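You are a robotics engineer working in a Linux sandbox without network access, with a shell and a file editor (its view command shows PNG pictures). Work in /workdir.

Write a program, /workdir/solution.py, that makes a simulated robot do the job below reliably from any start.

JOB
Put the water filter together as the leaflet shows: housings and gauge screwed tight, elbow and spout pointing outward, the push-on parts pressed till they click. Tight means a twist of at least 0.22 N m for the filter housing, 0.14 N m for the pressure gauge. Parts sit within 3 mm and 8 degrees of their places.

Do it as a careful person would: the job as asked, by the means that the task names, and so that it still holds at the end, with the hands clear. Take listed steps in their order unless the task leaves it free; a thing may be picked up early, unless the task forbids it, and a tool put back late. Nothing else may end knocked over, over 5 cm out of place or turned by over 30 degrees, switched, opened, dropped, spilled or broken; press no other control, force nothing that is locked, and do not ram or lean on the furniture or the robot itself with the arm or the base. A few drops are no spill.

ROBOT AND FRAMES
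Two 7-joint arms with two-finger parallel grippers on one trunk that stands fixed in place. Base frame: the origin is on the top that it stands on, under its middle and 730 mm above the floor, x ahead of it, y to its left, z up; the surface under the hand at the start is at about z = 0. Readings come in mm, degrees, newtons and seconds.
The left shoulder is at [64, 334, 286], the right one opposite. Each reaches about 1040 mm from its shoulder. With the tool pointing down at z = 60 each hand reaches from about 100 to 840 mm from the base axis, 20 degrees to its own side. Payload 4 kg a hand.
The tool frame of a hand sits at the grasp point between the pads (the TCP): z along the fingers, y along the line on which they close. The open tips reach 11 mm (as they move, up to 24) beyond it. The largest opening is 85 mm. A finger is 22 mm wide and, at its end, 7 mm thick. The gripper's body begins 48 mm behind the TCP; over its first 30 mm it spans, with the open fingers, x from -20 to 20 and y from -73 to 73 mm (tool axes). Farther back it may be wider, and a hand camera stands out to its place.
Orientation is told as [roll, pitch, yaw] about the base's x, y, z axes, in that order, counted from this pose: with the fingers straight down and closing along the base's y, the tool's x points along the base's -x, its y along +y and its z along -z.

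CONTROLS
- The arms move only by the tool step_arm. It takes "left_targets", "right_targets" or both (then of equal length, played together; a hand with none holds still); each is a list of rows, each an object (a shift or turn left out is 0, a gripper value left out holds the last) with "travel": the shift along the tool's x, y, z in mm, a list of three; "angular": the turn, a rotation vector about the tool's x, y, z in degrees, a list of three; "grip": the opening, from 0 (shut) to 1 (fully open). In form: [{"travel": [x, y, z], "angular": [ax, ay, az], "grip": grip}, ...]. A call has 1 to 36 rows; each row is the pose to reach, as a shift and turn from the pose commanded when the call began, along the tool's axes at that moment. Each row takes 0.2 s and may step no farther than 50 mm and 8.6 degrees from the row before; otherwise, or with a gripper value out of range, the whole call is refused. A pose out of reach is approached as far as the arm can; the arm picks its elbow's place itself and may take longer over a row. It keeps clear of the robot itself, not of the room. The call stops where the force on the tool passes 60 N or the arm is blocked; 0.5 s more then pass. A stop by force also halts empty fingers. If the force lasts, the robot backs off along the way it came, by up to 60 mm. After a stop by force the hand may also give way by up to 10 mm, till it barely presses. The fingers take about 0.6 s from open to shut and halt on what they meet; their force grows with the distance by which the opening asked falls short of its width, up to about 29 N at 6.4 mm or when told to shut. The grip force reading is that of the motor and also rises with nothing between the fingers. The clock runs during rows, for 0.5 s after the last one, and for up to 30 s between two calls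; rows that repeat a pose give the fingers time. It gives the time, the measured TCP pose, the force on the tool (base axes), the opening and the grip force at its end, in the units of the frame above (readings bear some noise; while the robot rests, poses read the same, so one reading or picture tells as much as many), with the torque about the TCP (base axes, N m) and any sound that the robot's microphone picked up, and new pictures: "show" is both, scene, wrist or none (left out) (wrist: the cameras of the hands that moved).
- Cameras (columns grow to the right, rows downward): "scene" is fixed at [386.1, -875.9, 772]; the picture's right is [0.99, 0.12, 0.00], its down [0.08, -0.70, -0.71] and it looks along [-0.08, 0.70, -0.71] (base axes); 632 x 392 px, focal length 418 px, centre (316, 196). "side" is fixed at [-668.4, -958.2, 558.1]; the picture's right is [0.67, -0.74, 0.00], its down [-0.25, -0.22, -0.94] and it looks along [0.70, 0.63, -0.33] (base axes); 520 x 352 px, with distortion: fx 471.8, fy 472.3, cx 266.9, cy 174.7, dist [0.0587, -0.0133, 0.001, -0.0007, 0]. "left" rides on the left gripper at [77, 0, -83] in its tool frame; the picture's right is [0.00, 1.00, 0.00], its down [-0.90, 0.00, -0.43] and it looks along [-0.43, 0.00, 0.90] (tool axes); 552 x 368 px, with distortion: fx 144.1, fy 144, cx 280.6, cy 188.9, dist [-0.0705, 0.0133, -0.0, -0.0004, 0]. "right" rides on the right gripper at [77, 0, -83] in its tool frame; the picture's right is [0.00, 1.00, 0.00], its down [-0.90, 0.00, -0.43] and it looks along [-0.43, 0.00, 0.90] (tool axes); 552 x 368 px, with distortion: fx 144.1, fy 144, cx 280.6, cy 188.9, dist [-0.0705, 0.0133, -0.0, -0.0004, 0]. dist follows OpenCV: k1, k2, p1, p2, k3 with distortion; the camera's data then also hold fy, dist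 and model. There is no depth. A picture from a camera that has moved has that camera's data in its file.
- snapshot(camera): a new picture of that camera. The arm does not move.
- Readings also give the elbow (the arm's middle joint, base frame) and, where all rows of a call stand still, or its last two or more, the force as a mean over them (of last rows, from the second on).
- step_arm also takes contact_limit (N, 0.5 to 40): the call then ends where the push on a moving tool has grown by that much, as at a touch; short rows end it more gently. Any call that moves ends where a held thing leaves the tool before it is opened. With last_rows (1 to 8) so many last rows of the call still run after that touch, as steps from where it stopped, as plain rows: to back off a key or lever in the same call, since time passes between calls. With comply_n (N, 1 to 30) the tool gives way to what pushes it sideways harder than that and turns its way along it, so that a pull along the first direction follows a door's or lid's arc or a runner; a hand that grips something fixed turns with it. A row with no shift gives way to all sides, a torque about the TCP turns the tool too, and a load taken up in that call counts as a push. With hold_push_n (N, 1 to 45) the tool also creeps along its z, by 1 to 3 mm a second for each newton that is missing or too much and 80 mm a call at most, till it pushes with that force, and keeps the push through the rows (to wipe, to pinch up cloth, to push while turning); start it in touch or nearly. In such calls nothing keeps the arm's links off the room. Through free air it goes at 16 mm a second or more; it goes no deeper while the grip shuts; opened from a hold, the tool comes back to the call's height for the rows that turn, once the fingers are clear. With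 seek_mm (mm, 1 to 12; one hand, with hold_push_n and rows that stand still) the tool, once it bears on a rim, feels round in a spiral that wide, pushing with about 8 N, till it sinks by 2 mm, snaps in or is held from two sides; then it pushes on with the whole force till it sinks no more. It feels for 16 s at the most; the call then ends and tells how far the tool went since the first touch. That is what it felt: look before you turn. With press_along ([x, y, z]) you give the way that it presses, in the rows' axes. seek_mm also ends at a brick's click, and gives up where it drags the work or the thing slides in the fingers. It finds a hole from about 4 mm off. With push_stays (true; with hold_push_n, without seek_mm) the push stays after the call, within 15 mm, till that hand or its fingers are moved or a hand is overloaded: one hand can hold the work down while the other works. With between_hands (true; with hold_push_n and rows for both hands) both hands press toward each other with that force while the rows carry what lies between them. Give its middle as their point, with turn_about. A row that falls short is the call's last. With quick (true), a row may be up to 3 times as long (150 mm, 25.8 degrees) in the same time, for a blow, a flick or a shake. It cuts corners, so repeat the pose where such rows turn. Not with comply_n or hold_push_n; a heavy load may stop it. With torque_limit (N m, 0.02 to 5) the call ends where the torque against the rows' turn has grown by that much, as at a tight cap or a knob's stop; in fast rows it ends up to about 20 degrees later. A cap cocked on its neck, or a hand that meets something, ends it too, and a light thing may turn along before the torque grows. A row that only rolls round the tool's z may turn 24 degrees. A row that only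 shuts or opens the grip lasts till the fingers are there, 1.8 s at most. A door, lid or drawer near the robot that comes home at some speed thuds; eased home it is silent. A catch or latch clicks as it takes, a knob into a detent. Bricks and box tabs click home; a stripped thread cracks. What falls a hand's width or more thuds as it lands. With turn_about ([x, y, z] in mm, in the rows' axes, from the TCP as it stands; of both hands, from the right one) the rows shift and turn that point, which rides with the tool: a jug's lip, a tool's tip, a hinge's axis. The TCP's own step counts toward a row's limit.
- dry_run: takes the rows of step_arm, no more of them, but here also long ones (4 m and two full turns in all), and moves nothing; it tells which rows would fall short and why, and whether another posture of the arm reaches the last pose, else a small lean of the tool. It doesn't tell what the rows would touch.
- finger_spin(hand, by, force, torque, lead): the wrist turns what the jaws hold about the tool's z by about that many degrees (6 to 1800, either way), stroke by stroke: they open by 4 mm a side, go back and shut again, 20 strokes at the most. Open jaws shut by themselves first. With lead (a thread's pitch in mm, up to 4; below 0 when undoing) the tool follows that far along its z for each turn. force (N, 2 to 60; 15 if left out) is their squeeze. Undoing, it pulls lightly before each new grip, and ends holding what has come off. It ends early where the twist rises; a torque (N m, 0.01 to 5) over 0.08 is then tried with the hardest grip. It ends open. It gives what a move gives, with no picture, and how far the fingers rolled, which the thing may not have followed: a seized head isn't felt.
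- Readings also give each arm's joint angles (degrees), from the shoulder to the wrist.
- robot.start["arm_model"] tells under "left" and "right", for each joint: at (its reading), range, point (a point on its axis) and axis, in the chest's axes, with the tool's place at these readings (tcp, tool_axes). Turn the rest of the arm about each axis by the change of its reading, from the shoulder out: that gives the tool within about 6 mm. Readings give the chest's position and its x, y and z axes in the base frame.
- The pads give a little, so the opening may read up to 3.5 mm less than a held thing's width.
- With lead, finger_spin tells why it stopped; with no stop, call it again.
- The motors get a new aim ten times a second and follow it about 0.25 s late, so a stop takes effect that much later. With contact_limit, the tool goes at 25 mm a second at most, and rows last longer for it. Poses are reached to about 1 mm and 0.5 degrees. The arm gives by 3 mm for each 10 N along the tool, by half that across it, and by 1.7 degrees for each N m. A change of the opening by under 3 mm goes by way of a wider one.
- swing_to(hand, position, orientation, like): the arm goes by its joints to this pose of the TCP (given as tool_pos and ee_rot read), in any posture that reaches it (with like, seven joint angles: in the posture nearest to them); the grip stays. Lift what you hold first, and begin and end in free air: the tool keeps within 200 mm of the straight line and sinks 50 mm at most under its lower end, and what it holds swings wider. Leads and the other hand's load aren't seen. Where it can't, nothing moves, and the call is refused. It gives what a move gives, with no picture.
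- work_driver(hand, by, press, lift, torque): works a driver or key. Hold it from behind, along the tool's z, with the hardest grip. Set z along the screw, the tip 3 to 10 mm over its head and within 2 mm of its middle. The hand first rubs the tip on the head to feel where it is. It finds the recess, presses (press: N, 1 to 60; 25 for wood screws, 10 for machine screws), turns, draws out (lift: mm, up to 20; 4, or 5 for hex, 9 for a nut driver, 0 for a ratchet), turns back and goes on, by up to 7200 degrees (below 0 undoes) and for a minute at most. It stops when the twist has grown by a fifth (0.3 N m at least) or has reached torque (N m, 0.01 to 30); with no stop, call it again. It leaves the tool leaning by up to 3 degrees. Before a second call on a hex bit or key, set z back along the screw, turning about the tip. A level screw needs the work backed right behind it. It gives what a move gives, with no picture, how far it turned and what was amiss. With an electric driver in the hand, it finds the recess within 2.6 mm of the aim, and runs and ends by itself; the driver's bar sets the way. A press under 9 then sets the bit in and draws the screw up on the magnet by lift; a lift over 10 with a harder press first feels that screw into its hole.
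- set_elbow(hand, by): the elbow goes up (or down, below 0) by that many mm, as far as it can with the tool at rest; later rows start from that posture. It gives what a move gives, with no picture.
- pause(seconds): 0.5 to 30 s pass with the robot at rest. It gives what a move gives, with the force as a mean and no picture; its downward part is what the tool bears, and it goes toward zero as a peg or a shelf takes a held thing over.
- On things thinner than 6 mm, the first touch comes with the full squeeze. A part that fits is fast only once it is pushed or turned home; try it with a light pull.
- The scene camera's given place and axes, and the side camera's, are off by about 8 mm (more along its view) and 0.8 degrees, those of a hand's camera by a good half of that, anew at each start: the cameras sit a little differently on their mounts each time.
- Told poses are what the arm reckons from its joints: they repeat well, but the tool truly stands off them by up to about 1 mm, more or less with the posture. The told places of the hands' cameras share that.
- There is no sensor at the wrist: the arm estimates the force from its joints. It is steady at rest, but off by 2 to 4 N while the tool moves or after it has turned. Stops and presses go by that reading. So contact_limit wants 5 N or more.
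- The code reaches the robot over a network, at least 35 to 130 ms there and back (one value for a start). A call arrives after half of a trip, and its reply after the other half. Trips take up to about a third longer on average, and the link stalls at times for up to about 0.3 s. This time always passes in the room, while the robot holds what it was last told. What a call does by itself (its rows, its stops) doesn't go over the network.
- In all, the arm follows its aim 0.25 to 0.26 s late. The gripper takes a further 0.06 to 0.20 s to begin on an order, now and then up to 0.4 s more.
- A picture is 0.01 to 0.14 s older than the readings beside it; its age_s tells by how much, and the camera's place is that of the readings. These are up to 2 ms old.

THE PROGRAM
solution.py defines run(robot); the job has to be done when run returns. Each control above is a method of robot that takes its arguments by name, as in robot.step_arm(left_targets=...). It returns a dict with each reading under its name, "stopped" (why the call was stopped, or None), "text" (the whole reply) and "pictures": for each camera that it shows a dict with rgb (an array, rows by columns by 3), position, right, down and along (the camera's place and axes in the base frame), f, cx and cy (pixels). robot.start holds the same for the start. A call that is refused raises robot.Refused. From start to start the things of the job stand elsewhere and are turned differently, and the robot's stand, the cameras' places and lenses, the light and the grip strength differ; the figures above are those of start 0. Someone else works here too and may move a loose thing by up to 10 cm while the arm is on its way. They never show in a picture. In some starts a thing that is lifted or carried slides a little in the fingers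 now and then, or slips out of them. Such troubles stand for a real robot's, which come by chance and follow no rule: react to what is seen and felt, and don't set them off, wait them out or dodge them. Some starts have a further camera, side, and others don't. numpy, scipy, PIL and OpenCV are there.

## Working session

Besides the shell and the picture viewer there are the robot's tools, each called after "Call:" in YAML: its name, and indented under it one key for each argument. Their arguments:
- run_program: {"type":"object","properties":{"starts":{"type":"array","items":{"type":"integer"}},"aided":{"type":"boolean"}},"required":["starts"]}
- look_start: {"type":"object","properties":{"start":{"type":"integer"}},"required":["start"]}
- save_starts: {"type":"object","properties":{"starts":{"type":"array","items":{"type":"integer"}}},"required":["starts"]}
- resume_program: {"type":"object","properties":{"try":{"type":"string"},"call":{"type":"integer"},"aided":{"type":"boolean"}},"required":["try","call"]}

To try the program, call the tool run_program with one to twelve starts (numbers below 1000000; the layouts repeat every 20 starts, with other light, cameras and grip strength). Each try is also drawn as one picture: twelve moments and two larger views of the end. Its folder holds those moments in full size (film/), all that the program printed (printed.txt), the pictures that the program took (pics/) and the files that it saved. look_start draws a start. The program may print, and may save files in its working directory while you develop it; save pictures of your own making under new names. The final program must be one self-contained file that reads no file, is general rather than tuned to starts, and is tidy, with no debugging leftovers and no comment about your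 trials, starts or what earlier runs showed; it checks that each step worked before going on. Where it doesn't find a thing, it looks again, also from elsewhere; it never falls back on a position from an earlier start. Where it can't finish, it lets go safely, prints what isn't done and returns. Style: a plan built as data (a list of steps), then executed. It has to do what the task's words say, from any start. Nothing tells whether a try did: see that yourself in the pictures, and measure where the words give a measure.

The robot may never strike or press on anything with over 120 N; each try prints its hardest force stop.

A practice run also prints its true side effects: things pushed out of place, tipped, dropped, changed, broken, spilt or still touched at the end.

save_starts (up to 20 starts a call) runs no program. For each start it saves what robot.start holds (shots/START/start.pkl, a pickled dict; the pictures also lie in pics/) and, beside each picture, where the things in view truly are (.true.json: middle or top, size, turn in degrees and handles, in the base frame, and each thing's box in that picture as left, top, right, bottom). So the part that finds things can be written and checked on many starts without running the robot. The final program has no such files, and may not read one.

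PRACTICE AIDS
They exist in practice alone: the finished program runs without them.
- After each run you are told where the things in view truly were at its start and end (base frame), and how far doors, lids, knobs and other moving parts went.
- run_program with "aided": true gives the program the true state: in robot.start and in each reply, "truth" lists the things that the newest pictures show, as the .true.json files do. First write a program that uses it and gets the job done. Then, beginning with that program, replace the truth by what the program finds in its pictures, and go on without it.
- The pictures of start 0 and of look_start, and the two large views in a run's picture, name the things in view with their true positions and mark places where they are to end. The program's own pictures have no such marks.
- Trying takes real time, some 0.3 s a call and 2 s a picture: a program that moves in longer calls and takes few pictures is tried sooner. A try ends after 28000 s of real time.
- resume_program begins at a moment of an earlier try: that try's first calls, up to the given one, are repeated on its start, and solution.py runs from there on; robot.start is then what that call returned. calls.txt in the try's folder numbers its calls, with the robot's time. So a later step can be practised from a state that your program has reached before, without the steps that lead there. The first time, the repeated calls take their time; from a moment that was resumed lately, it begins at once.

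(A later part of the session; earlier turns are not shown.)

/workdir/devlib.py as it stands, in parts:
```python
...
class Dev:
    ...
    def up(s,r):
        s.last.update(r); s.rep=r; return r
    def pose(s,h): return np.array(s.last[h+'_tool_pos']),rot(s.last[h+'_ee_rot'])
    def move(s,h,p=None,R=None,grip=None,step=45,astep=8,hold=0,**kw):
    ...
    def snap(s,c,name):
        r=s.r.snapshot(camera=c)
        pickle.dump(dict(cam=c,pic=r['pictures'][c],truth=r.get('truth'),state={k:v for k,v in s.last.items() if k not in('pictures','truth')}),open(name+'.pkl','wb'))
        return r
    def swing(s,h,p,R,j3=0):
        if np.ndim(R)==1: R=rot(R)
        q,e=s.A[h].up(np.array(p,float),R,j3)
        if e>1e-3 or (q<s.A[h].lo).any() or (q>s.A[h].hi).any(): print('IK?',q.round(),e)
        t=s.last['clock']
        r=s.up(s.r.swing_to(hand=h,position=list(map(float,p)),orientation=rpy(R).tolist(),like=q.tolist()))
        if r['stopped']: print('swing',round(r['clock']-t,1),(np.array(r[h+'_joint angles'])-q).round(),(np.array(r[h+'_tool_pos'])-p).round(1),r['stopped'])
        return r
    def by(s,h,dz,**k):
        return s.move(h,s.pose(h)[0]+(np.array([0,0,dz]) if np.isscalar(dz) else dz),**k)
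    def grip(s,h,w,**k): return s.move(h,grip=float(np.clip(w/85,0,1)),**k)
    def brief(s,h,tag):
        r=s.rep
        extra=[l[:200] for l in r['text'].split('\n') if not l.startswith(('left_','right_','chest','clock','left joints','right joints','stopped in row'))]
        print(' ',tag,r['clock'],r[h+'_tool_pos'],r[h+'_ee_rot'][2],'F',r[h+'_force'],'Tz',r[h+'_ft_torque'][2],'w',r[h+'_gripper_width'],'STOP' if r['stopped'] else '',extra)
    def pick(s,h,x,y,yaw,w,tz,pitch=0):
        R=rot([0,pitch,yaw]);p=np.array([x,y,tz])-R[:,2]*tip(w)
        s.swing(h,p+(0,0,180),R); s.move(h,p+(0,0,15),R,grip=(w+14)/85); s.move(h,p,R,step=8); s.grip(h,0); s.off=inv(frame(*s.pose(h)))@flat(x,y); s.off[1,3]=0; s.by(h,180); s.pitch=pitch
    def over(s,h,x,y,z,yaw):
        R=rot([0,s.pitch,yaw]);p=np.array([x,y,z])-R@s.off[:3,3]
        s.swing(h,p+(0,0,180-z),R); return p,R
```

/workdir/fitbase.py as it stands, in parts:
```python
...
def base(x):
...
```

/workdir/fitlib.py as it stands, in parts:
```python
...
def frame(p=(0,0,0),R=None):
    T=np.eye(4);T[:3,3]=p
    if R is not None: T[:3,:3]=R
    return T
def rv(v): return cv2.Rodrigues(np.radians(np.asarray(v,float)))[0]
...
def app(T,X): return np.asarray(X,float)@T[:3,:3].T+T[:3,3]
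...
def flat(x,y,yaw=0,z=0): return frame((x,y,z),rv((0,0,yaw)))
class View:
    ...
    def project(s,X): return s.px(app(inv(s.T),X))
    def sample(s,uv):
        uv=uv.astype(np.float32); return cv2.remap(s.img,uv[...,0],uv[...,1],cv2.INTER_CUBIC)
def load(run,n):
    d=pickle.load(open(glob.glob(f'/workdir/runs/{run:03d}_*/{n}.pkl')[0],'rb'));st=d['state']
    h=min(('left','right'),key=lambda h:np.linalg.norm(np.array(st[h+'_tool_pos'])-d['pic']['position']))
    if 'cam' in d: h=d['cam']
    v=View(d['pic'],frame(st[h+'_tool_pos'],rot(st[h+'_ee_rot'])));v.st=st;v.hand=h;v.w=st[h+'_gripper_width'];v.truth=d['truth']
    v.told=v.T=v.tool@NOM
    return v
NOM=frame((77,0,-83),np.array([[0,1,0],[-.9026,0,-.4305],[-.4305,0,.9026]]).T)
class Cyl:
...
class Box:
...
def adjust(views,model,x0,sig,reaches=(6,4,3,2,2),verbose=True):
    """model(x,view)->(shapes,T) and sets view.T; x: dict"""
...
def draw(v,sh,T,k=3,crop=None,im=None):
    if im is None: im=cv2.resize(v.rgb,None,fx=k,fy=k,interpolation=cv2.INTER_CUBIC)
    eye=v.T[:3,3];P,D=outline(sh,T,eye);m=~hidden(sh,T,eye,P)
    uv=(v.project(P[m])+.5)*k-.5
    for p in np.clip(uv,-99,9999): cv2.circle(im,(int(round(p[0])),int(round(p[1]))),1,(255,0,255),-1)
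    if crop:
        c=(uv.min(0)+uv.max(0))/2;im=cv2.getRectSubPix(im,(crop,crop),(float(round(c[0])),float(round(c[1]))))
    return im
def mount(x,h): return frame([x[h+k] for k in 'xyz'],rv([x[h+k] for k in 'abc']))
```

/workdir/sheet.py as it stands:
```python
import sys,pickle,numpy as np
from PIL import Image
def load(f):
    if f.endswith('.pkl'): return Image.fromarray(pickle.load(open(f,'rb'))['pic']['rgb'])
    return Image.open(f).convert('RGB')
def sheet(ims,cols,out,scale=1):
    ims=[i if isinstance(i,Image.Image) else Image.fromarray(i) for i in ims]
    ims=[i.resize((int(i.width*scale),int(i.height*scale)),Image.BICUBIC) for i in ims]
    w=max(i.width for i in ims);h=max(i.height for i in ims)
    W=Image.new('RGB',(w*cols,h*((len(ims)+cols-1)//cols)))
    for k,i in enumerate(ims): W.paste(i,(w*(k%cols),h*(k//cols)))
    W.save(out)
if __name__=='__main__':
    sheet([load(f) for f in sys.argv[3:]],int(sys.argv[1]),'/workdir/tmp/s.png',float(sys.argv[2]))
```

Call:
resume_program:
  try: "005_start0"
  call: 146
  aided: true

```text
start 0: the program ran to its end; ended at 402 s after 12 calls; force stops 0; side effects: none; picture: runs/006_start0/film.png
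truly, at the start (base frame, mm): filter base middle [283.0, -129.0, 28.0], turned -90.0 degrees; sealing ring middle [210.0, 235.0, 19.0], turned 89.0 degrees; white cartridge middle [369.0, 322.0, 49.0], turned 127.0 degrees; centering cap middle [125.0, 163.0, 8.0], turned 114.0 degrees; sealing ring middle [209.0, 155.0, 19.0], turned 89.0 degrees; black cartridge middle [385.0, 141.0, 49.0], turned 9.0 degrees; centering cap middle [294.0, 266.0, 8.0], turned -4.0 degrees; sealing ring middle [208.0, 75.0, 19.0], turned 89.0 degrees; green cartridge middle [360.0, 73.0, 49.0], turned -62.0 degrees; centering cap middle [289.0, 63.0, 8.0], turned 12.0 degrees; inlet screen middle [434.0, -252.0, 12.0], turned 129.0 degrees; spout collar middle [351.0, -431.0, 4.0], turned 11.0 degrees; filter housing middle [507.0, -293.0, 62.0], turned -7.0 degrees; filter housing middle [554.0, -407.0, 62.0], turned 14.0 degrees; filter housing middle [128.0, -529.0, 62.0], turned -110.0 degrees; inlet elbow middle [183.0, -391.0, 20.0], turned -178.0 degrees
truly, at the end (base frame, mm): filter base middle [283.0, -130.0, 28.0], turned -90.0 degrees; sealing ring middle [314.0, -44.0, 28.0], turned 59.0 degrees; white cartridge middle [313.0, -44.0, 90.0], turned 127.0 degrees; centering cap middle [314.0, -43.0, 139.0], turned 85.0 degrees; sealing ring middle [313.0, -129.0, 35.0], turned 59.0 degrees; black cartridge middle [314.0, -129.0, 90.0], turned 9.0 degrees; centering cap middle [314.0, -129.0, 139.0], turned -4.0 degrees; sealing ring middle [313.0, -215.0, 28.0], turned 59.0 degrees; green cartridge middle [314.0, -214.0, 90.0], turned -63.0 degrees; centering cap middle [314.0, -214.0, 139.0], turned 10.0 degrees; inlet screen middle [434.0, -252.0, 12.0],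 turned 129.0 degrees; spout collar middle [351.0, -431.0, 4.0], turned 11.0 degrees; filter housing middle [507.0, -293.0, 62.0], turned -7.0 degrees; filter housing middle [313.0, -215.0, 92.0], turned 65.0 degrees; filter housing middle [128.0, -529.0, 62.0], turned -110.0 degrees; inlet elbow middle [183.0, -391.0, 20.0], turned -178.0 degrees
, 67.0, 0, [313.0, -215.0, 92.0])] [30.7, 9.5, 7.6, 129.7, -2.2, 40.6, -120.4]
clock: 394.5
left_tool_pos: [300.2, 499.7, 350.1]
left_ee_rot: [-0.1, 0.3, 120.2]
left_force: [1.0, -0.3, 0.9]
left_mean force: [0.92, -0.27, 0.93]
left_ft_torque: [0.05, 0.26, 0.03]
left_gripper_width: 48.0
left_gripper_force: 0.0
left_joint angles: [-33.2, -2.4, 2.5, 100.9, -0.2, 81.5, 95.5]
left_elbow: [43.0, 324.9, 705.9]
right_tool_pos: [312.9, -214.8, 153.6]
right_ee_rot: [-0.2, -0.3, 81.2]
right_force: [-0.1, -1.4, 1.6]
right_mean force: [0.0, -1.18, 1.57]
right_ft_torque: [0.27, -0.05, 0.08]
right_gripper_width: 68.8
right_gripper_force: 0.1
right_joint angles: [30.7, 9.5, 7.6, 129.7, -2.2, 40.6, -120.4]
right_elbow: [122.9, -298.9, 701.2]
chest position: [-0.0, -0.1, 285.8]
chest axes: [[1.0, 0.0, 0.0], [0.0, 1.0, 0.0], [0.0, 0.0, 1.0]]
fingers rolled: 1.0
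strokes: 2
stopped: the twist at the wrist rose to the torque asked for dict_keys(['stopped', 'text', 'clock', 'left_tool_pos', 'left_ee_rot', 'left_force', 'left_mean force', 'left_ft_torque', 'left_gripper_width', 'left_gripper_force', 'left_joint angles', 'left_elbow', 'right_tool_pos', 'right_ee_rot', 'right_force', 'right_mean force', 'right_ft_torque', 'right_gripper_width', 'right_gripper_force', 'right_joint angles', 'right_elbow', 'chest position', 'chest axes', 'fingers rolled', 'strokes', 'truth', 'pictures'])
  grip 396.2 [312.9, -214.8, 153.8] 81.2 F [0.9, -2.8, 4.5] Tz 0.16 w 55.2  []
  twist 397.2 [312.9, -214.8, 153.8] 81.0 F [-0.5, -0.3, -0.2] Tz -0.03 w 55.2 STOP []
stopped in row 2 (right hand): the torque grew by the amount asked; the commanded pose is now the measured one
   true [([0.0, 55.0], -90.0, 0, [283.0, -130.0, 28.0]), ([30.0, 154.0], 66.0, 0, [313.0, -215.0, 92.0])] [30.8, 9.5, 7.6, 129.7, -2.1, 40.7, -120.6]
  twist 398.4 [312.9, -214.8, 153.7] 79.9 F [-0.8, 1.7, -0.7] Tz -0.1 w 55.2 STOP []
stopped in row 4 (right hand): the torque grew by the amount asked; the commanded pose is now the measured one
   true [([0.0, 55.0], -90.0, 0, [283.0, -130.0, 28.0]), ([30.0, 154.0], 66.0, 0, [313.0, -215.0, 92.0])] [31.1, 9.6, 7.8, 129.6, -2.0, 40.8, -122.0]
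  twist 399.8 [312.9, -214.7, 153.7] 79.0 F [1.5, 1.1, 0.3] Tz -0.44 w 55.2 STOP []
stopped in row 4 (right hand): the torque grew by the amount asked; the commanded pose is now the measured one
   true [([0.0, 55.0], -90.0, 0, [283.0, -130.0, 28.0]), ([30.0, 154.0], 65.0, 0, [313.0, -215.0, 92.0])] [31.2, 9.6, 7.9, 129.5, -2.0, 40.9, -122.9]
```

```bash
cd /workdir; R=$(ls -d runs/* | tail -1); cut -c1-600 $R/printed.txt | head -14
```

```text
dict_keys(['stopped', 'text', 'clock', 'left_tool_pos', 'left_ee_rot', 'left_force', 'left_mean force', 'left_ft_torque', 'left_gripper_width', 'left_gripper_force', 'left_joint angles', 'left_elbow', 'right_tool_pos', 'right_ee_rot', 'right_force', 'right_mean force', 'right_ft_torque', 'right_gripper_width', 'right_gripper_force', 'right_joint angles', 'right_elbow', "right joints allow a turn about the tool's z of", 'chest position', 'chest axes', 'truth', 'pictures', 'arm_model'])
  spin45 {'lead': 3} 272.5 [313.5, -213.3, 160.7] 105.1 F [-1.0, -1.6, 1.6] Tz 0.15 w 68.8  ['fingers rolled: 45.0', 'strokes: 1']
   true [([0.0, 55.0], -90.0, 0, [283.0, -129.0, 28.0]), ([39.0, 163.0], 29.0, 0, [313.0, -214.0, 101.0])] [28.6, 8.9, 4.7, 128.4, -1.1, 42.7, -98.1]
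  spin90 {'lead': 3} 286.6 [313.4, -213.6, 160.2] 75.0 F [-0.7, -1.9, 2.2] Tz 0.17 w 68.5  ['fingers rolled: 90.0', 'strokes: 2']
   true [([0.0, 55.0], -90.0, 0, [283.0, -129.0, 28.0]), ([38.0, 162.0], -61.0, 0, [313.0, -214.0, 100.0])] [32.1, 8.8, 8.6, 128.8, -1.8, 42.3, -127.3]
  spin180 {'lead': 3} 304.8 [313.0, -215.0, 158.9] 75.0 F [-1.4, -1.3, 2.4] Tz 0.2 w 69.1  ['fingers rolled: 180.0', 'strokes: 2']
   true [([0.0, 55.0], -90.0, 0, [283.0, -129.0, 28.0]), ([36.0, 160.0], 119.0, 0, [313.0, -214.0, 98.0])] [31.4, 8.9, 8.2, 128.9, -1.8, 42.2, -127.0]
  spin1080 {'lead': 3, 'torque': 0.3} 364.6 [313.2, -214.5, 153.6] 44.8 F [0.7, -1.2, 4.5] Tz 0.05 w 69.1  ['fingers rolled: 750.0', 'strokes: 5']
   true [([0.0, 55.0], -90.0, 0, [283.0, -130.0, 28.0]), ([30.0, 154.0], 89.0, 0, [313.0, -215.0, 92.0])] [35.6, 9.6, 13.3, 129.7, -3.7, 40.8, -154.9]
  spin60 {'lead': 3, 'torque': 0.3} 383.0 [313.0, -214.8, 153.3] 83.7 F [0.8, -1.2, 2.7] Tz 0.27 w 68.8 STOP ['fingers rolled: 11.0', 'strokes: 2', 'stopped: the twist at the wrist rose to the torque asked for']
   true [([0.0, 55.0], -90.0, 0, [283.0, -130.0, 28.0]), ([30.0, 154.0], 68.0, 0, [313.0, -215.0, 92.0])] [30.4, 9.6, 7.2, 129.6, -2.1, 40.8, -118.0]
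  spin60 {'torque': 0.3} 394.5 [312.9, -214.8, 153.6] 81.2 F [-0.1, -1.4, 1.6] Tz 0.08 w 68.8 STOP ['fingers rolled: 1.0', 'strokes: 2', 'stopped: the twist at the wrist rose to the torque asked for']
   true [([0.0, 55.0], -90.0, 0, [283.0, -130.0, 28.0]), ([30.0, 154.0], 67.0, 0, [313.0, -215.0, 92.0])] [30.7, 9.5, 7.6, 129.7, -2.2, 40.6, -120.4]
clock: 394.5
```

```bash
cd /workdir && cat > t1.py <<'E'
from fitlib import *
from sheet import sheet
from fitbase import base
x=pickle.load(open('tmp/basefit.pkl','rb'))
x.update({'right'+k:0 for k in 'xyzabc'});x.update(X=283.3,Y=-128.7)
V=[load(4,n) for n in 'valve_held screen_held knob_held cap_held ring_held spout_held valve_pre knob_pre self0 self6 self5'.split()]
def model(x,v):
    v.T=v.told@mount(x,v.hand);return base(x),flat(x['X'],x['Y'],x['yaw'])
sig=dict(X=5,Y=5,yaw=2,**{'right'+k:8 for k in 'xyz'},**{'right'+k:1 for k in 'abc'})
x=adjust(V,model,x,sig,(8,6,4,3,2,2),False);print({k:round(float(x[k]),2) for k in sig},np.median(abs(V[0].err)))
V=[load(3,n) for n in ['c0','c1','c2','c3','c4','c5','c6','s0','s1']]
sig=dict(X=5,Y=5,yaw=2,**{'left'+k:8 for k in 'xyz'},**{'left'+k:1 for k in 'abc'})
x=adjust(V,model,x,sig,(4,3,2,2),False);print({k:round(float(x[k]),2) for k in sig})
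pickle.dump(x,open('tmp/basefit2.pkl','wb'))
ims=[]
def side(z): return frame((0,0,z),rv((0,90,0)))
for name,vs,p,f in [
 ('gauge',[(4,n) for n in 'gauge_pre collar_pre housing_pre screen_pre'.split()],dict(X=372,Y=-385,r=18,z=28,z0=12,r2=10,r3=16),lambda p:[Cyl(p['r'],p['z0'],p['z']),Cyl(p['r2'],0,p['z0']),Cyl(p['r3'],20,p['z'],solid=False,rims=(1,),sides=False)]),
 ('elbow',[(4,'collar_pre'),(2,'a2'),(2,'a1'),(3,'c0'),(2,'b0'),(4,'dial_pre')],dict(X=173.5,Y=-391.3,yaw=2,r=15.5,z=40,za=30,ra=7,l=31,l2=34.5,rb=8),lambda p:[Cyl(p['r'],0,p['z']),Cyl(p['ra'],12,p['l'],side(p['za']),rims=()),Cyl(p['rb'],p['l'],p['l2'],side(p['za']))]),
 ('spout',[(3,'sp0'),(3,'sp1'),(4,'spout_pre'),(2,'a0'),(4,'ring_held'),(4,'knob_held')],dict(X=82.6,Y=37,yaw=-91,r=10.3,z=137,za=128,ra=4.5,l=70,zd=108,r2=11.5,z2=22),lambda p:[Cyl(p['r'],p['z2'],p['z'],rims=(1,)),Cyl(p['r2'],0,p['z2']),Cyl(p['ra'],10,p['l'],side(p['za']),rims=()),Cyl(p['ra'],p['zd'],p['za'],flat(p['l'],0))]),
 ('green',[(3,'cart0'),(3,'cart1'),(4,'green_pre'),(2,'a0')],dict(X=360,Y=73,r=18,z=90,z1=82,z0=16,rn=5.5,zn=98),lambda p:[Cyl(p['r'],p['z1'],p['z']),Cyl(p['r'],0,p['z0']),Cyl(17.5,p['z0'],p['z1'],rims=()),Cyl(p['rn'],p['z'],p['zn'],rims=(1,))]),
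 ('housing',[(4,'housing_pre'),(4,'gauge_held'),(4,'self0'),(4,'collar_held')],dict(X=554,Y=-407,r=28,z=124,z1=104,z0=16,r0=28),lambda p:[Cyl(p['r'],p['z1'],p['z']),Cyl(p['r0'],0,p['z0']),Cyl(26.5,p['z0'],p['z1'],rims=(),solid=False)]),
 ('valve',[(4,'valve_pre'),(3,'c5'),(3,'c6'),(4,'screen_pre')],dict(X=411.5,Y=-176.5,yaw=45,r=8,z=18,r1=3.7,z1=30),lambda p:[Box((-p['r'],-p['r'],0),(p['r'],p['r'],p['z'])),Cyl(p['r1'],p['z'],p['z1'])]),
 ]:
    VV=[load(*v) for v in vs]
    for v in VV: v.T=v.told@mount(x,v.hand)
    def model(p,v): return f(p),flat(p['X'],p['Y'],p.get('yaw',0))
    p=adjust(VV,model,p,dict(X=9,Y=9),(8,6,4),False)
    p=adjust(VV,model,p,{k:3 for k in p},(3,3,2,2),False);print(name,{k:round(float(a),1) for k,a in p.items()})
    for v in VV[:4]: ims.append(draw(v,*model(p,v),k=2 if name in('spout','green','housing') else 4,crop=240))
sheet(ims,8,'tmp/s.png')
E
python3 t1.py
```

```text
{'X': 282.75, 'Y': -129.38, 'yaw': -89.93, 'rightx': -0.9, 'righty': -1.4, 'rightz': 3.27, 'righta': -0.12, 'rightb': 0.33, 'rightc': 0.38} 0.3464634078760177
{'X': 284.1, 'Y': -128.61, 'yaw': -89.83, 'leftx': -7.28, 'lefty': -2.22, 'leftz': 0.82, 'lefta': -0.33, 'leftb': 0.28, 'leftc': 0.34}
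gauge {'X': 365.3, 'Y': -380.2, 'r': 16.7, 'z': 28.0, 'z0': 10.5, 'r2': 7.3, 'r3': 16.7}
elbow {'X': 174.9, 'Y': -390.0, 'yaw': 1.6, 'r': 15.4, 'z': 36.5, 'za': 31.8, 'ra': 6.2, 'l': 30.1, 'l2': 33.1, 'rb': 7.0}
spout {'X': 82.7, 'Y': 36.7, 'yaw': -93.1, 'r': 10.3, 'z': 136.7, 'za': 127.3, 'ra': 3.6, 'l': 69.0, 'zd': 105.4, 'r2': 13.4, 'z2': 22.0}
green {'X': 360.2, 'Y': 74.0, 'r': 17.8, 'z': 89.8, 'z1': 81.9, 'z0': 17.6, 'rn': 5.9, 'zn': 97.0}
housing {'X': 553.8, 'Y': -406.7, 'r': 28.2, 'z': 120.3, 'z1': 103.8, 'z0': 13.9, 'r0': 28.4}
valve {'X': 411.3, 'Y': -178.1, 'yaw': 46.7, 'r': 7.5, 'z': 19.7, 'r1': 2.6, 'z1': 31.7}
```

View /workdir/tmp/s.png

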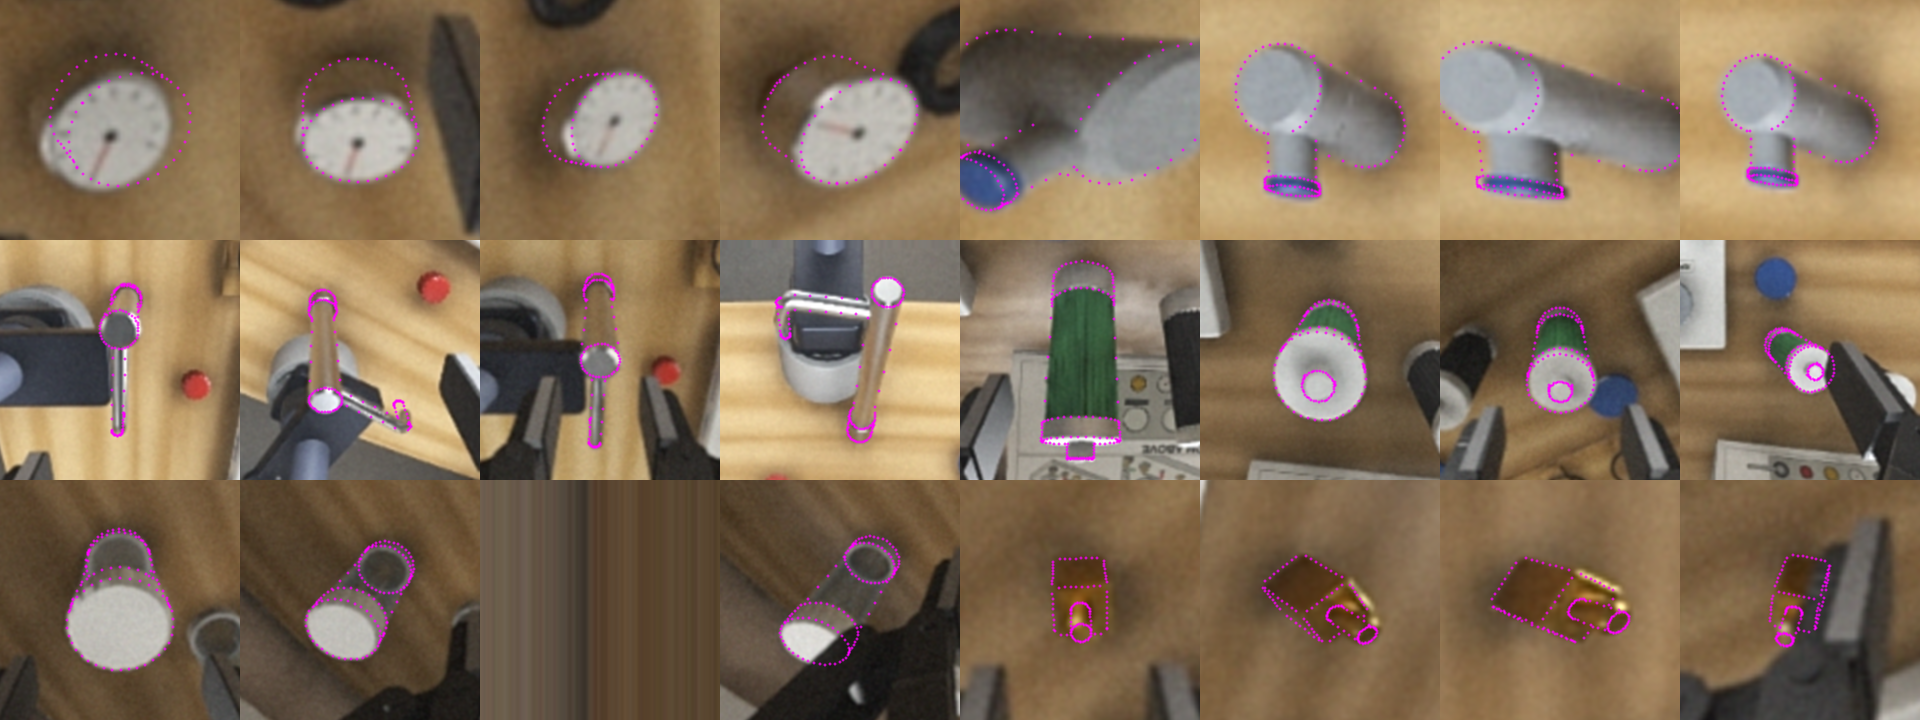

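```bash
cd /workdir && cat > body.py <<'E'
B=flat(283.0,-129.2,-89.9)
MR=frame((-.9,-1.4,3.27),rv((-.12,.33,.38)))
def run(robot):
    d=Dev(robot);h='right'
    d.swing('left',[300,500,350],[0,0,120])
    d.swing(h,[433.3,-402.9,200],[0,0,60]); d.move(h,[433,-403,120]); 
    v=View(d.snap(h,'g')['pictures'][h],frame(*d.pose(h)));v.T=v.tool@NOM@MR;v.w=85
    U,V=np.meshgrid(np.arange(320,500.),np.arange(-500,-320.));o=v.sample(v.project(np.stack([U,V,0*U+28],-1)))
    sc=cv2.GaussianBlur(o[...,0]-2*np.abs(o[...,2]),(0,0),8);i=np.unravel_index(sc.argmax(),sc.shape)
    g=adjust([v],lambda p,v:([Cyl(16.3,20,28,rims=(1,),sides=False)],flat(p['X'],p['Y'])),dict(X=U[i],Y=V[i]),dict(X=5,Y=5),(3,2,2),False);print(g)
    jobs=[('gauge',g['X'],g['Y'],120,36,18,-60,-46,26,16,200),('collar',351,-431,60,36,2,116,-46,26,30,150),('valve',411.3,-177.5,136,16,13,58,-46,26,10,180),('screen',433.7,-252,150,14,17,-116,-46,26,15,150),
      ('dial',280.5,-524.7,60,34,4,0,-46,26,8,180),('knob',154.4,-51.4,180,28,5,58,-46,46,12,180),('elbow',174.3,-390.7,91.7,31,12,-116,-46,26,25,180),('spout',82.6,36.9,267,20,115,116,-46,34,22,270),
      ('ring',208,75.3,180,56,15.5,0,30,9,18,150)]
    for n,x,y,yaw,w,tz,u,vv,seat,depth,yaw2 in jobs:
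        h='right'
        if n=='elbow':
            d.swing('right',[400,-600,330],[0,0,150]);h='left';yaw=181.7;yaw2=-89.9
        if n=='spout': d.swing('left',[300,500,350],[0,0,120])
        d.pick(h,x,y,yaw,w,tz)
        p,R=d.over(h,*app(B,(u+1.4,vv+1.4,seat)),yaw2); print(n,'seat',p.round(1))
        d.move(h,p+(0,0,depth+4),R); d.move(h,p+(0,0,depth+3),R); d.snap(h,f'{n}_hover')
        d.move(h,p-(0,0,3),R,contact_limit=6,step=2); d.brief(h,'touch')
        d.move(h,hold=5,hold_push_n=5); d.brief(h,'push5')
        if d.pose(h)[0][2]>p[2]+5: d.move(h,hold=5,hold_push_n=8,seek_mm=5); d.brief(h,'seek')
        if n=='gauge':
            for k in (dict(by=60,lead=1.5,torque=.2),)*2+(dict(by=600,lead=1.5,torque=.2),)*3:
                d.up(robot.finger_spin(hand=h,**k)); d.brief(h,'spin'); d.snap(h,f'gs{int(d.last["clock"])}')
                if d.rep['stopped']: break
        else:
            for f in (12,20,30) if n not in('ring','collar','screen') else (12,): d.move(h,hold=6,hold_push_n=f); d.brief(h,f'push{f}')
            d.move(h,hold=6,hold_push_n=1)
            d.by(h,8,contact_limit=6,step=1); d.brief(h,'pull')
            d.move(h,hold=6,hold_push_n=3); d.brief(h,f'push')
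        d.grip(h,w+10); d.by(h,200-seat); d.snap(h,n+'_done')
        print('  true',[(t['name'],t['centre'],t['foot_top_z'],t['tilt'],t['yaw']) for t in d.last['truth'] if n in t['name'] and np.linalg.norm(np.array(t['centre'][:2])-p[:2])<30])
E
cat kin.py fitlib.py devlib.py body.py > solution.py
```

```text
(no output)
```

Call:
run_program:
  starts: [0]
  aided: true

```text
start 0: the program crashed; ended at 357 s after 132 calls; force stops 0; side effects: none; picture: runs/007_start0/film.png
truly, at the start (base frame, mm): filter base middle [283.0, -129.0, 28.0], turned -90.0 degrees; sealing ring middle [210.0, 235.0, 19.0], turned 89.0 degrees; white cartridge middle [369.0, 322.0, 49.0], turned 127.0 degrees; centering cap middle [125.0, 163.0, 8.0], turned 114.0 degrees; sealing ring middle [209.0, 155.0, 19.0], turned 89.0 degrees; black cartridge middle [385.0, 141.0, 49.0], turned 9.0 degrees; centering cap middle [294.0, 266.0, 8.0], turned -4.0 degrees; sealing ring middle [208.0, 75.0, 19.0], turned 89.0 degrees; green cartridge middle [360.0, 73.0, 49.0], turned -62.0 degrees; centering cap middle [289.0, 63.0, 8.0], turned 12.0 degrees; inlet screen middle [434.0, -252.0, 12.0], turned 129.0 degrees; spout collar middle [351.0, -431.0, 4.0], turned 11.0 degrees; filter housing middle [507.0, -293.0, 62.0], turned -7.0 degrees; filter housing middle [554.0, -407.0, 62.0], turned 14.0 degrees; filter housing middle [128.0, -529.0, 62.0], turned -110.0 degrees; inlet elbow middle [183.0, -391.0, 20.0], turned -178.0 degrees
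truly, at the end (base frame, mm): filter base middle [283.0, -129.0, 28.0], turned -90.0 degrees; sealing ring middle [210.0, 235.0, 19.0], turned 89.0 degrees; white cartridge middle [369.0, 322.0, 49.0], turned 127.0 degrees; centering cap middle [125.0, 163.0, 8.0], turned 114.0 degrees; sealing ring middle [209.0, 155.0, 19.0], turned 89.0 degrees; black cartridge middle [385.0, 141.0, 49.0], turned 9.0 degrees; centering cap middle [294.0, 266.0, 8.0], turned -4.0 degrees; sealing ring middle [208.0, 75.0, 19.0], turned 89.0 degrees; green cartridge middle [360.0, 73.0, 49.0], turned -62.0 degrees; centering cap middle [289.0, 63.0, 8.0], turned 12.0 degrees; inlet screen middle [237.0, -14.0, 38.0], turned 131.0 degrees; spout collar middle [253.0, -244.0, 44.0], turned 100.0 degrees; filter housing middle [507.0, -293.0, 62.0], turned -7.0 degrees; filter housing middle [554.0, -407.0, 62.0], turned 14.0 degrees; filter housing middle [128.0, -529.0, 62.0], turned -110.0 degrees; inlet elbow middle [183.0, -391.0, 20.0], turned -178.0 degrees
 push12 307.1 [236.3, -129.3, 53.6] 179.9 F [0.7, -1.5, 12.6] Tz 0.02 w 33.6  []
  push20 309.1 [236.2, -129.3, 53.4] 179.9 F [0.3, -2.6, 21.2] Tz 0.01 w 33.6  []
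  push30 311.1 [236.3, -129.5, 49.2] 179.9 F [-0.3, -3.5, 32.0] Tz 0.13 w 33.6  []
  pull 315.2 [235.9, -130.1, 57.2] 180.0 F [0.8, 0.3, -1.5] Tz -0.06 w 33.6  ['heard: pop']
  push 317.2 [236.4, -129.5, 49.4] 179.9 F [0.2, 1.3, 1.8] Tz -0.22 w 33.6  []
  true []
knob seat [ 238.5 -188.7   75.1]
  touch 333.3 [238.7, -188.9, 85.9] 180.0 F [-0.2, -0.5, 1.4] Tz -0.14 w 28.8 STOP []
  push5 335.1 [238.9, -188.7, 85.8] 180.0 F [-0.2, -0.6, 6.0] Tz -0.09 w 28.8  []
STOPPED stopped in row 6 (right hand): it sank and bears again, or is held from two sides; the commanded pose is now the measured one
  seek 339.7 [236.4, -187.9, 75.1] -179.8 F [2.2, 0.2, 3.3] Tz 0.13 w 28.8 STOP ['the right tool went since the first touch: [-2.9, 0.8, -10.8]', 'heard: pop, snap']
  push12 341.7 [236.5, -187.7, 75.0] -179.9 F [1.3, -1.0, 11.8] Tz 0.13 w 28.8  []
  push20 343.7 [236.9, -187.4, 74.8] -179.9 F [0.3, -1.8, 21.0] Tz 0.09 w 28.8  []
  push30 345.6 [237.1, -187.0, 70.3] -179.9 F [0.5, -2.3, 29.0] Tz -0.06 w 28.0  []
  pull 349.9 [236.9, -187.5, 78.4] -179.9 F [-0.1, -0.6, -0.5] Tz -0.11 w 28.0  []
  push 351.9 [236.6, -187.7, 73.0] -179.9 F [1.8, -1.0, 1.2] Tz -0.07 w 28.0  []
  true []
IK? [ 81.  70.   0.   3.  -0. 106. -83.] 0.1409916203088689
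Traceback (most recent call last):
  File "solution.py", line 229, in run
    d.pick(h,x,y,yaw,w,tz)
    ~~~~~~^^^^^^^^^^^^^^^^
  File "solution.py", line 207, in pick
    s.swing(h,p+(0,0,180),R); s.move(h,p+(0,0,15),R,grip=(w+14)/85); s.move(h,p,R,step=8); s.grip(h,0); s.off=inv(frame(*s.pose(h)))@flat(x,y); s.off[1,3]=0; s.by(h,180); s.pitch=pitch
    ~~~~~~~^^^^^^^^^^^^^^^^^
  File "solution.py", line 195, in swing
    r=s.up(s.r.swing_to(hand=h,position=list(map(float,p)),orientation=rpy(R).tolist(),like=q.tolist()))
           ~~~~~~~~~~~~^^^^^^^^^^^^^^^^^^^^^^^^^^^^^^^^^^^^^^^^^^^^^^^^^^^^^^^^^^^^^^^^^^^^^^^^^^^^^^^^
Refused: it found no way there; nothing moved
```

```bash
cd /workdir; R=$(ls -d runs/* | tail -1); cut -c1-330 $R/printed.txt | head -58
```

```text
{'X': np.float64(432.7354265809348), 'Y': np.float64(-405.26243774538693)}
gauge seat [238.6 -70.6  67.7]
  touch 25.7 [237.2, -69.6, 76.6] -159.9 F [-3.1, 4.5, -0.4] Tz 0.09 w 35.5 STOP []
  push5 27.5 [237.1, -69.6, 76.5] -159.8 F [-3.2, 3.5, 5.7] Tz -0.04 w 35.5  []
STOPPED stopped in row 6 (right hand): it sank and bears again, or is held from two sides; the commanded pose is now the measured one
  seek 31.6 [237.0, -69.5, 76.3] -159.8 F [-1.1, -0.3, 1.7] Tz 0.24 w 35.5 STOP ['the right tool went since the first touch: [-0.1, 0.2, -0.2]']
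  spin 37.7 [237.0, -69.8, 76.1] 140.2 F [-0.7, 2.7, 1.8] Tz 0.11 w 52.5  ['fingers rolled: 60.0', 'strokes: 1']
  spin 44.1 [236.9, -69.7, 75.7] 80.1 F [-1.0, -0.5, 2.2] Tz 0.21 w 52.5  ['fingers rolled: 60.0', 'strokes: 1']
  spin 91.7 [236.2, -69.9, 72.9] 20.5 F [0.9, 0.8, 5.6] Tz 0.25 w 52.5  ['fingers rolled: 600.0', 'strokes: 4']
  spin 148.9 [236.4, -69.1, 72.4] 140.7 F [0.7, -2.6, 1.2] Tz 0.08 w 52.5  ['fingers rolled: 600.0', 'strokes: 5']
  spin 165.1 [236.9, -69.2, 71.9] 82.9 F [0.3, 0.5, 2.1] Tz 0.14 w 52.5 STOP ['fingers rolled: 88.0', 'strokes: 3', 'stopped: the twist at the wrist rose to the torque asked for']
  true []
collar seat [ 237.9 -246.3   51.4]
  touch 187.5 [239.5, -245.3, 98.3] 150.4 F [-1.4, 2.3, -0.3] Tz -0.2 w 35.2  ['right hand out of reach, approached as far as the arm can: row 7 (row 7: joint 4 at its end (1 is at the shoulder); short by 3.0 mm and 0.0 degrees)']
  push5 188.9 [240.1, -244.5, 93.8] 150.4 F [-1.1, 2.9, -0.2] Tz 0.05 w 35.2  ['right hand out of reach, approached as far as the arm can: row 4 (row 4: joint 4 at its end (1 is at the shoulder); short by 0.0 mm and 0.0 degrees)']
  seek 201.5 [242.0, -244.3, 91.8] 150.4 F [-1.0, 2.4, -1.2] Tz 0.0 w 35.2  ['right hand out of reach, approached as far as the arm can: row 2, 3, 4, 5, 6 (row 2: joint 4 at its end (1 is at the shoulder); short by 0.0 mm and 0.0 degrees)']
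  push12 202.3 [243.6, -243.5, 88.8] 150.4 F [-1.5, 1.5, -0.9] Tz -0.01 w 35.2  ['right hand out of reach, approached as far as the arm can: row 1 (row 1: joint 4 at its end (1 is at the shoulder); short by 0.0 mm and 0.0 degrees)']
  pull 206.5 [243.4, -243.4, 94.0] 150.4 F [-0.6, -0.1, -1.4] Tz -0.07 w 35.2  []
  push 208.4 [243.8, -243.3, 87.6] 150.4 F [-0.3, -0.2, -0.2] Tz 0.03 w 35.2  []
  true [('spout collar', [253.0, -244.0, 44.0], [23.0, 65.0], 90, 100.0)]
valve seat [ 238.4 -188.7   63.4]
  touch 227.9 [238.4, -188.8, 72.1] 180.0 F [0.8, -1.0, 0.5] Tz -0.07 w 16.0 STOP []
  push5 229.7 [238.4, -188.8, 72.0] 179.9 F [0.2, -1.3, 3.8] Tz -0.03 w 16.0  []
STOPPED stopped in row 6 (right hand): it sank and bears again, or is held from two sides; the commanded pose is now the measured one
  seek 234.9 [235.2, -187.5, 63.3] -179.8 F [0.9, -0.2, -3.5] Tz -0.1 w 16.0 STOP ['the right tool went since the first touch: [-3.3, 1.1, -8.8]', 'heard: snap']
  push12 235.7 [235.2, -187.5, 63.3] -179.7 F [0.5, -0.4, -2.8] Tz -0.07 w 16.0  ['right hand out of reach, approached as far as the arm can: row 1 (row 1: joint 4 at its end (1 is at the shoulder); short by 0.0 mm and 0.0 degrees)']
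  push20 236.5 [235.2, -187.5, 63.3] -179.7 F [0.4, -0.5, -3.0] Tz -0.05 w 16.0  ['right hand out of reach, approached as far as the arm can: row 1 (row 1: joint 4 at its end (1 is at the shoulder); short by 0.0 mm and 0.0 degrees)']
  push30 237.3 [235.2, -187.5, 63.3] -179.7 F [0.3, -0.6, -2.8] Tz -0.04 w 16.0  ['right hand out of reach, approached as far as the arm can: row 1 (row 1: joint 4 at its end (1 is at the shoulder); short by 0.0 mm and 0.0 degrees)']
  pull 239.6 [235.2, -187.5, 63.3] -179.7 F [0.3, 0.3, -0.1] Tz 0.06 w 16.0 STOP []
  push 241.6 [235.2, -187.5, 63.3] -179.7 F [0.6, 0.3, 0.2] Tz 0.05 w 16.0  []
  true []
screen seat [238.3 -14.7  67.5]
  touch 259.1 [238.2, -14.4, 81.5] 150.0 F [0.1, -1.0, 1.6] Tz -0.04 w 14.1 STOP []
  push5 260.9 [238.8, -15.0, 81.3] 150.1 F [-0.1, -0.8, 6.9] Tz 0.02 w 14.1  []
STOPPED stopped in row 6 (right hand): it sank and bears again, or is held from two sides; the commanded pose is now the measured one
  seek 269.4 [237.0, -12.5, 66.4] 149.9 F [1.8, -3.0, 2.7] Tz 0.08 w 14.1 STOP ['the right tool went since the first touch: [-1.8, 2.6, -15.1]']
  push12 271.4 [237.0, -12.5, 66.2] 149.9 F [0.4, -5.0, 12.2] Tz 0.01 w 14.1  []
  pull 275.6 [236.5, -12.3, 75.5] 149.9 F [-0.8, -0.5, -0.8] Tz -0.02 w 14.1  []
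  push 277.6 [236.7, -12.3, 68.4] 149.9 F [-1.2, -1.1, 1.1] Tz 0.03 w 14.1  []
  true [('inlet screen', [237.0, -14.0, 38.0], [26.0, 50.0], 0, 131.0)]
dial seat [ 239.  -130.7   53.6]
  touch 298.5 [239.6, -130.2, 61.6] 179.9 F [1.4, 0.3, 0.0] Tz -0.09 w 33.6 STOP []
  push5 300.3 [239.7, -130.1, 61.5] 179.9 F [1.3, -0.6, 5.3] Tz 0.02 w 33.6  []
STOPPED stopped in row 6 (right hand): it sank and bears again, or is held from two sides; the commanded pose is now the measured one
  seek 305.1 [236.3, -129.3, 53.6] 179.9 F [2.1, 0.0, 0.8] Tz -0.15 w 33.6 STOP ['the right tool went since the first touch: [-3.4, 0.3, -7.9]', 'heard: snap']
  push12 307.1 [236.3, -129.3, 53.6] 179.9 F [0.7, -1.5, 12.6] Tz 0.02 w 33.6  []
  push20 309.1 [236.2, -129.3, 53.4] 179.9 F [0.3, -2.6, 21.2] Tz 0.01 w 33.6  []
  push30 311.1 [236.3, -129.5, 49.2] 179.9 F [-0.3, -3.5, 32.0] Tz 0.13 w 33.6  []
  pull 315.2 [235.9, -130.1, 57.2] 180.0 F [0.8, 0.3, -1.5] Tz -0.06 w 33.6  ['heard: pop']
  push 317.2 [236.4, -129.5, 49.4] 179.9 F [0.2, 1.3, 1.8] Tz -0.22 w 33.6  []
  true []
knob seat [ 238.5 -188.7   75.1]
  touch 333.3 [238.7, -188.9, 85.9] 180.0 F [-0.2, -0.5, 1.4] Tz -0.14 w 28.8 STOP []
  push5 335.1 [238.9, -188.7, 85.8] 180.0 F [-0.2, -0.6, 6.0] Tz -0.09 w 28.8  []
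STOPPED stopped in row 6 (right hand): it sank and bears again, or is held from two sides; the commanded pose is now the measured one
  seek 339.7 [236.4, -187.9, 75.1] -179.8 F [2.2, 0.2, 3.3] Tz 0.13 w 28.8 STOP ['the right tool went since the first touch: [-2.9, 0.8, -10.8]', 'heard: pop, snap']
  push12 341.7 [236.5, -187.7, 75.0] -179.9 F [1.3, -1.0, 11.8] Tz 0.13 w 28.8  []
  push20 343.7 [236.9, -187.4, 74.8] -179.9 F [0.3, -1.8, 21.0] Tz 0.09 w 28.8  []
```

```bash
cd /workdir && cat > t1.py <<'E'
from fitlib import *
from sheet import sheet
import os
x=pickle.load(open('tmp/basefit2.pkl','rb'))
ims=[]
for n in ['gauge_hover']+sorted([os.path.basename(f)[:-4] for f in glob.glob('runs/007*/gs*.pkl')],key=lambda s:int(s[2:]))+['gauge_done','screen_hover','dial_hover','knob_hover']:
    v=load(7,n);v.T=v.told@mount(x,v.hand)
    def model(p,v): return [Cyl(16.3,p['z']-9,p['z'],rims=(1,),sides=False)],flat(p['X'],p['Y'])
    p=adjust([v],model,dict(X=236.8,Y=-69.4,z=v.tool[2,3]-14 if n[:2]=='gs' or n=='gauge_hover' else 56),dict(z=9,X=.1,Y=.1),(5,4,3,2),False);print(n,round(p['z'],1),v.tool[2,3])
    ims.append(draw(v,*model(p,v),k=3,crop=300))
for n in ('knob_done','collar_done'): ims.append(cv2.resize(load(7,n).rgb[110:230,220:340],(300,300),interpolation=cv2.INTER_CUBIC))
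sheet(ims,6,'tmp/s.png')
E
python3 t1.py
```

```text
gauge_hover 71.1 85.4
gs37 62.8 76.1
gs44 62.3 75.7
gs91 61.0 72.9
gs148 57.9 72.4
gs165 57.2 71.9
gauge_done 55.2 245.8
screen_hover 57.9 86.3
dial_hover 57.2 65.2
knob_hover 57.0 90.3
```

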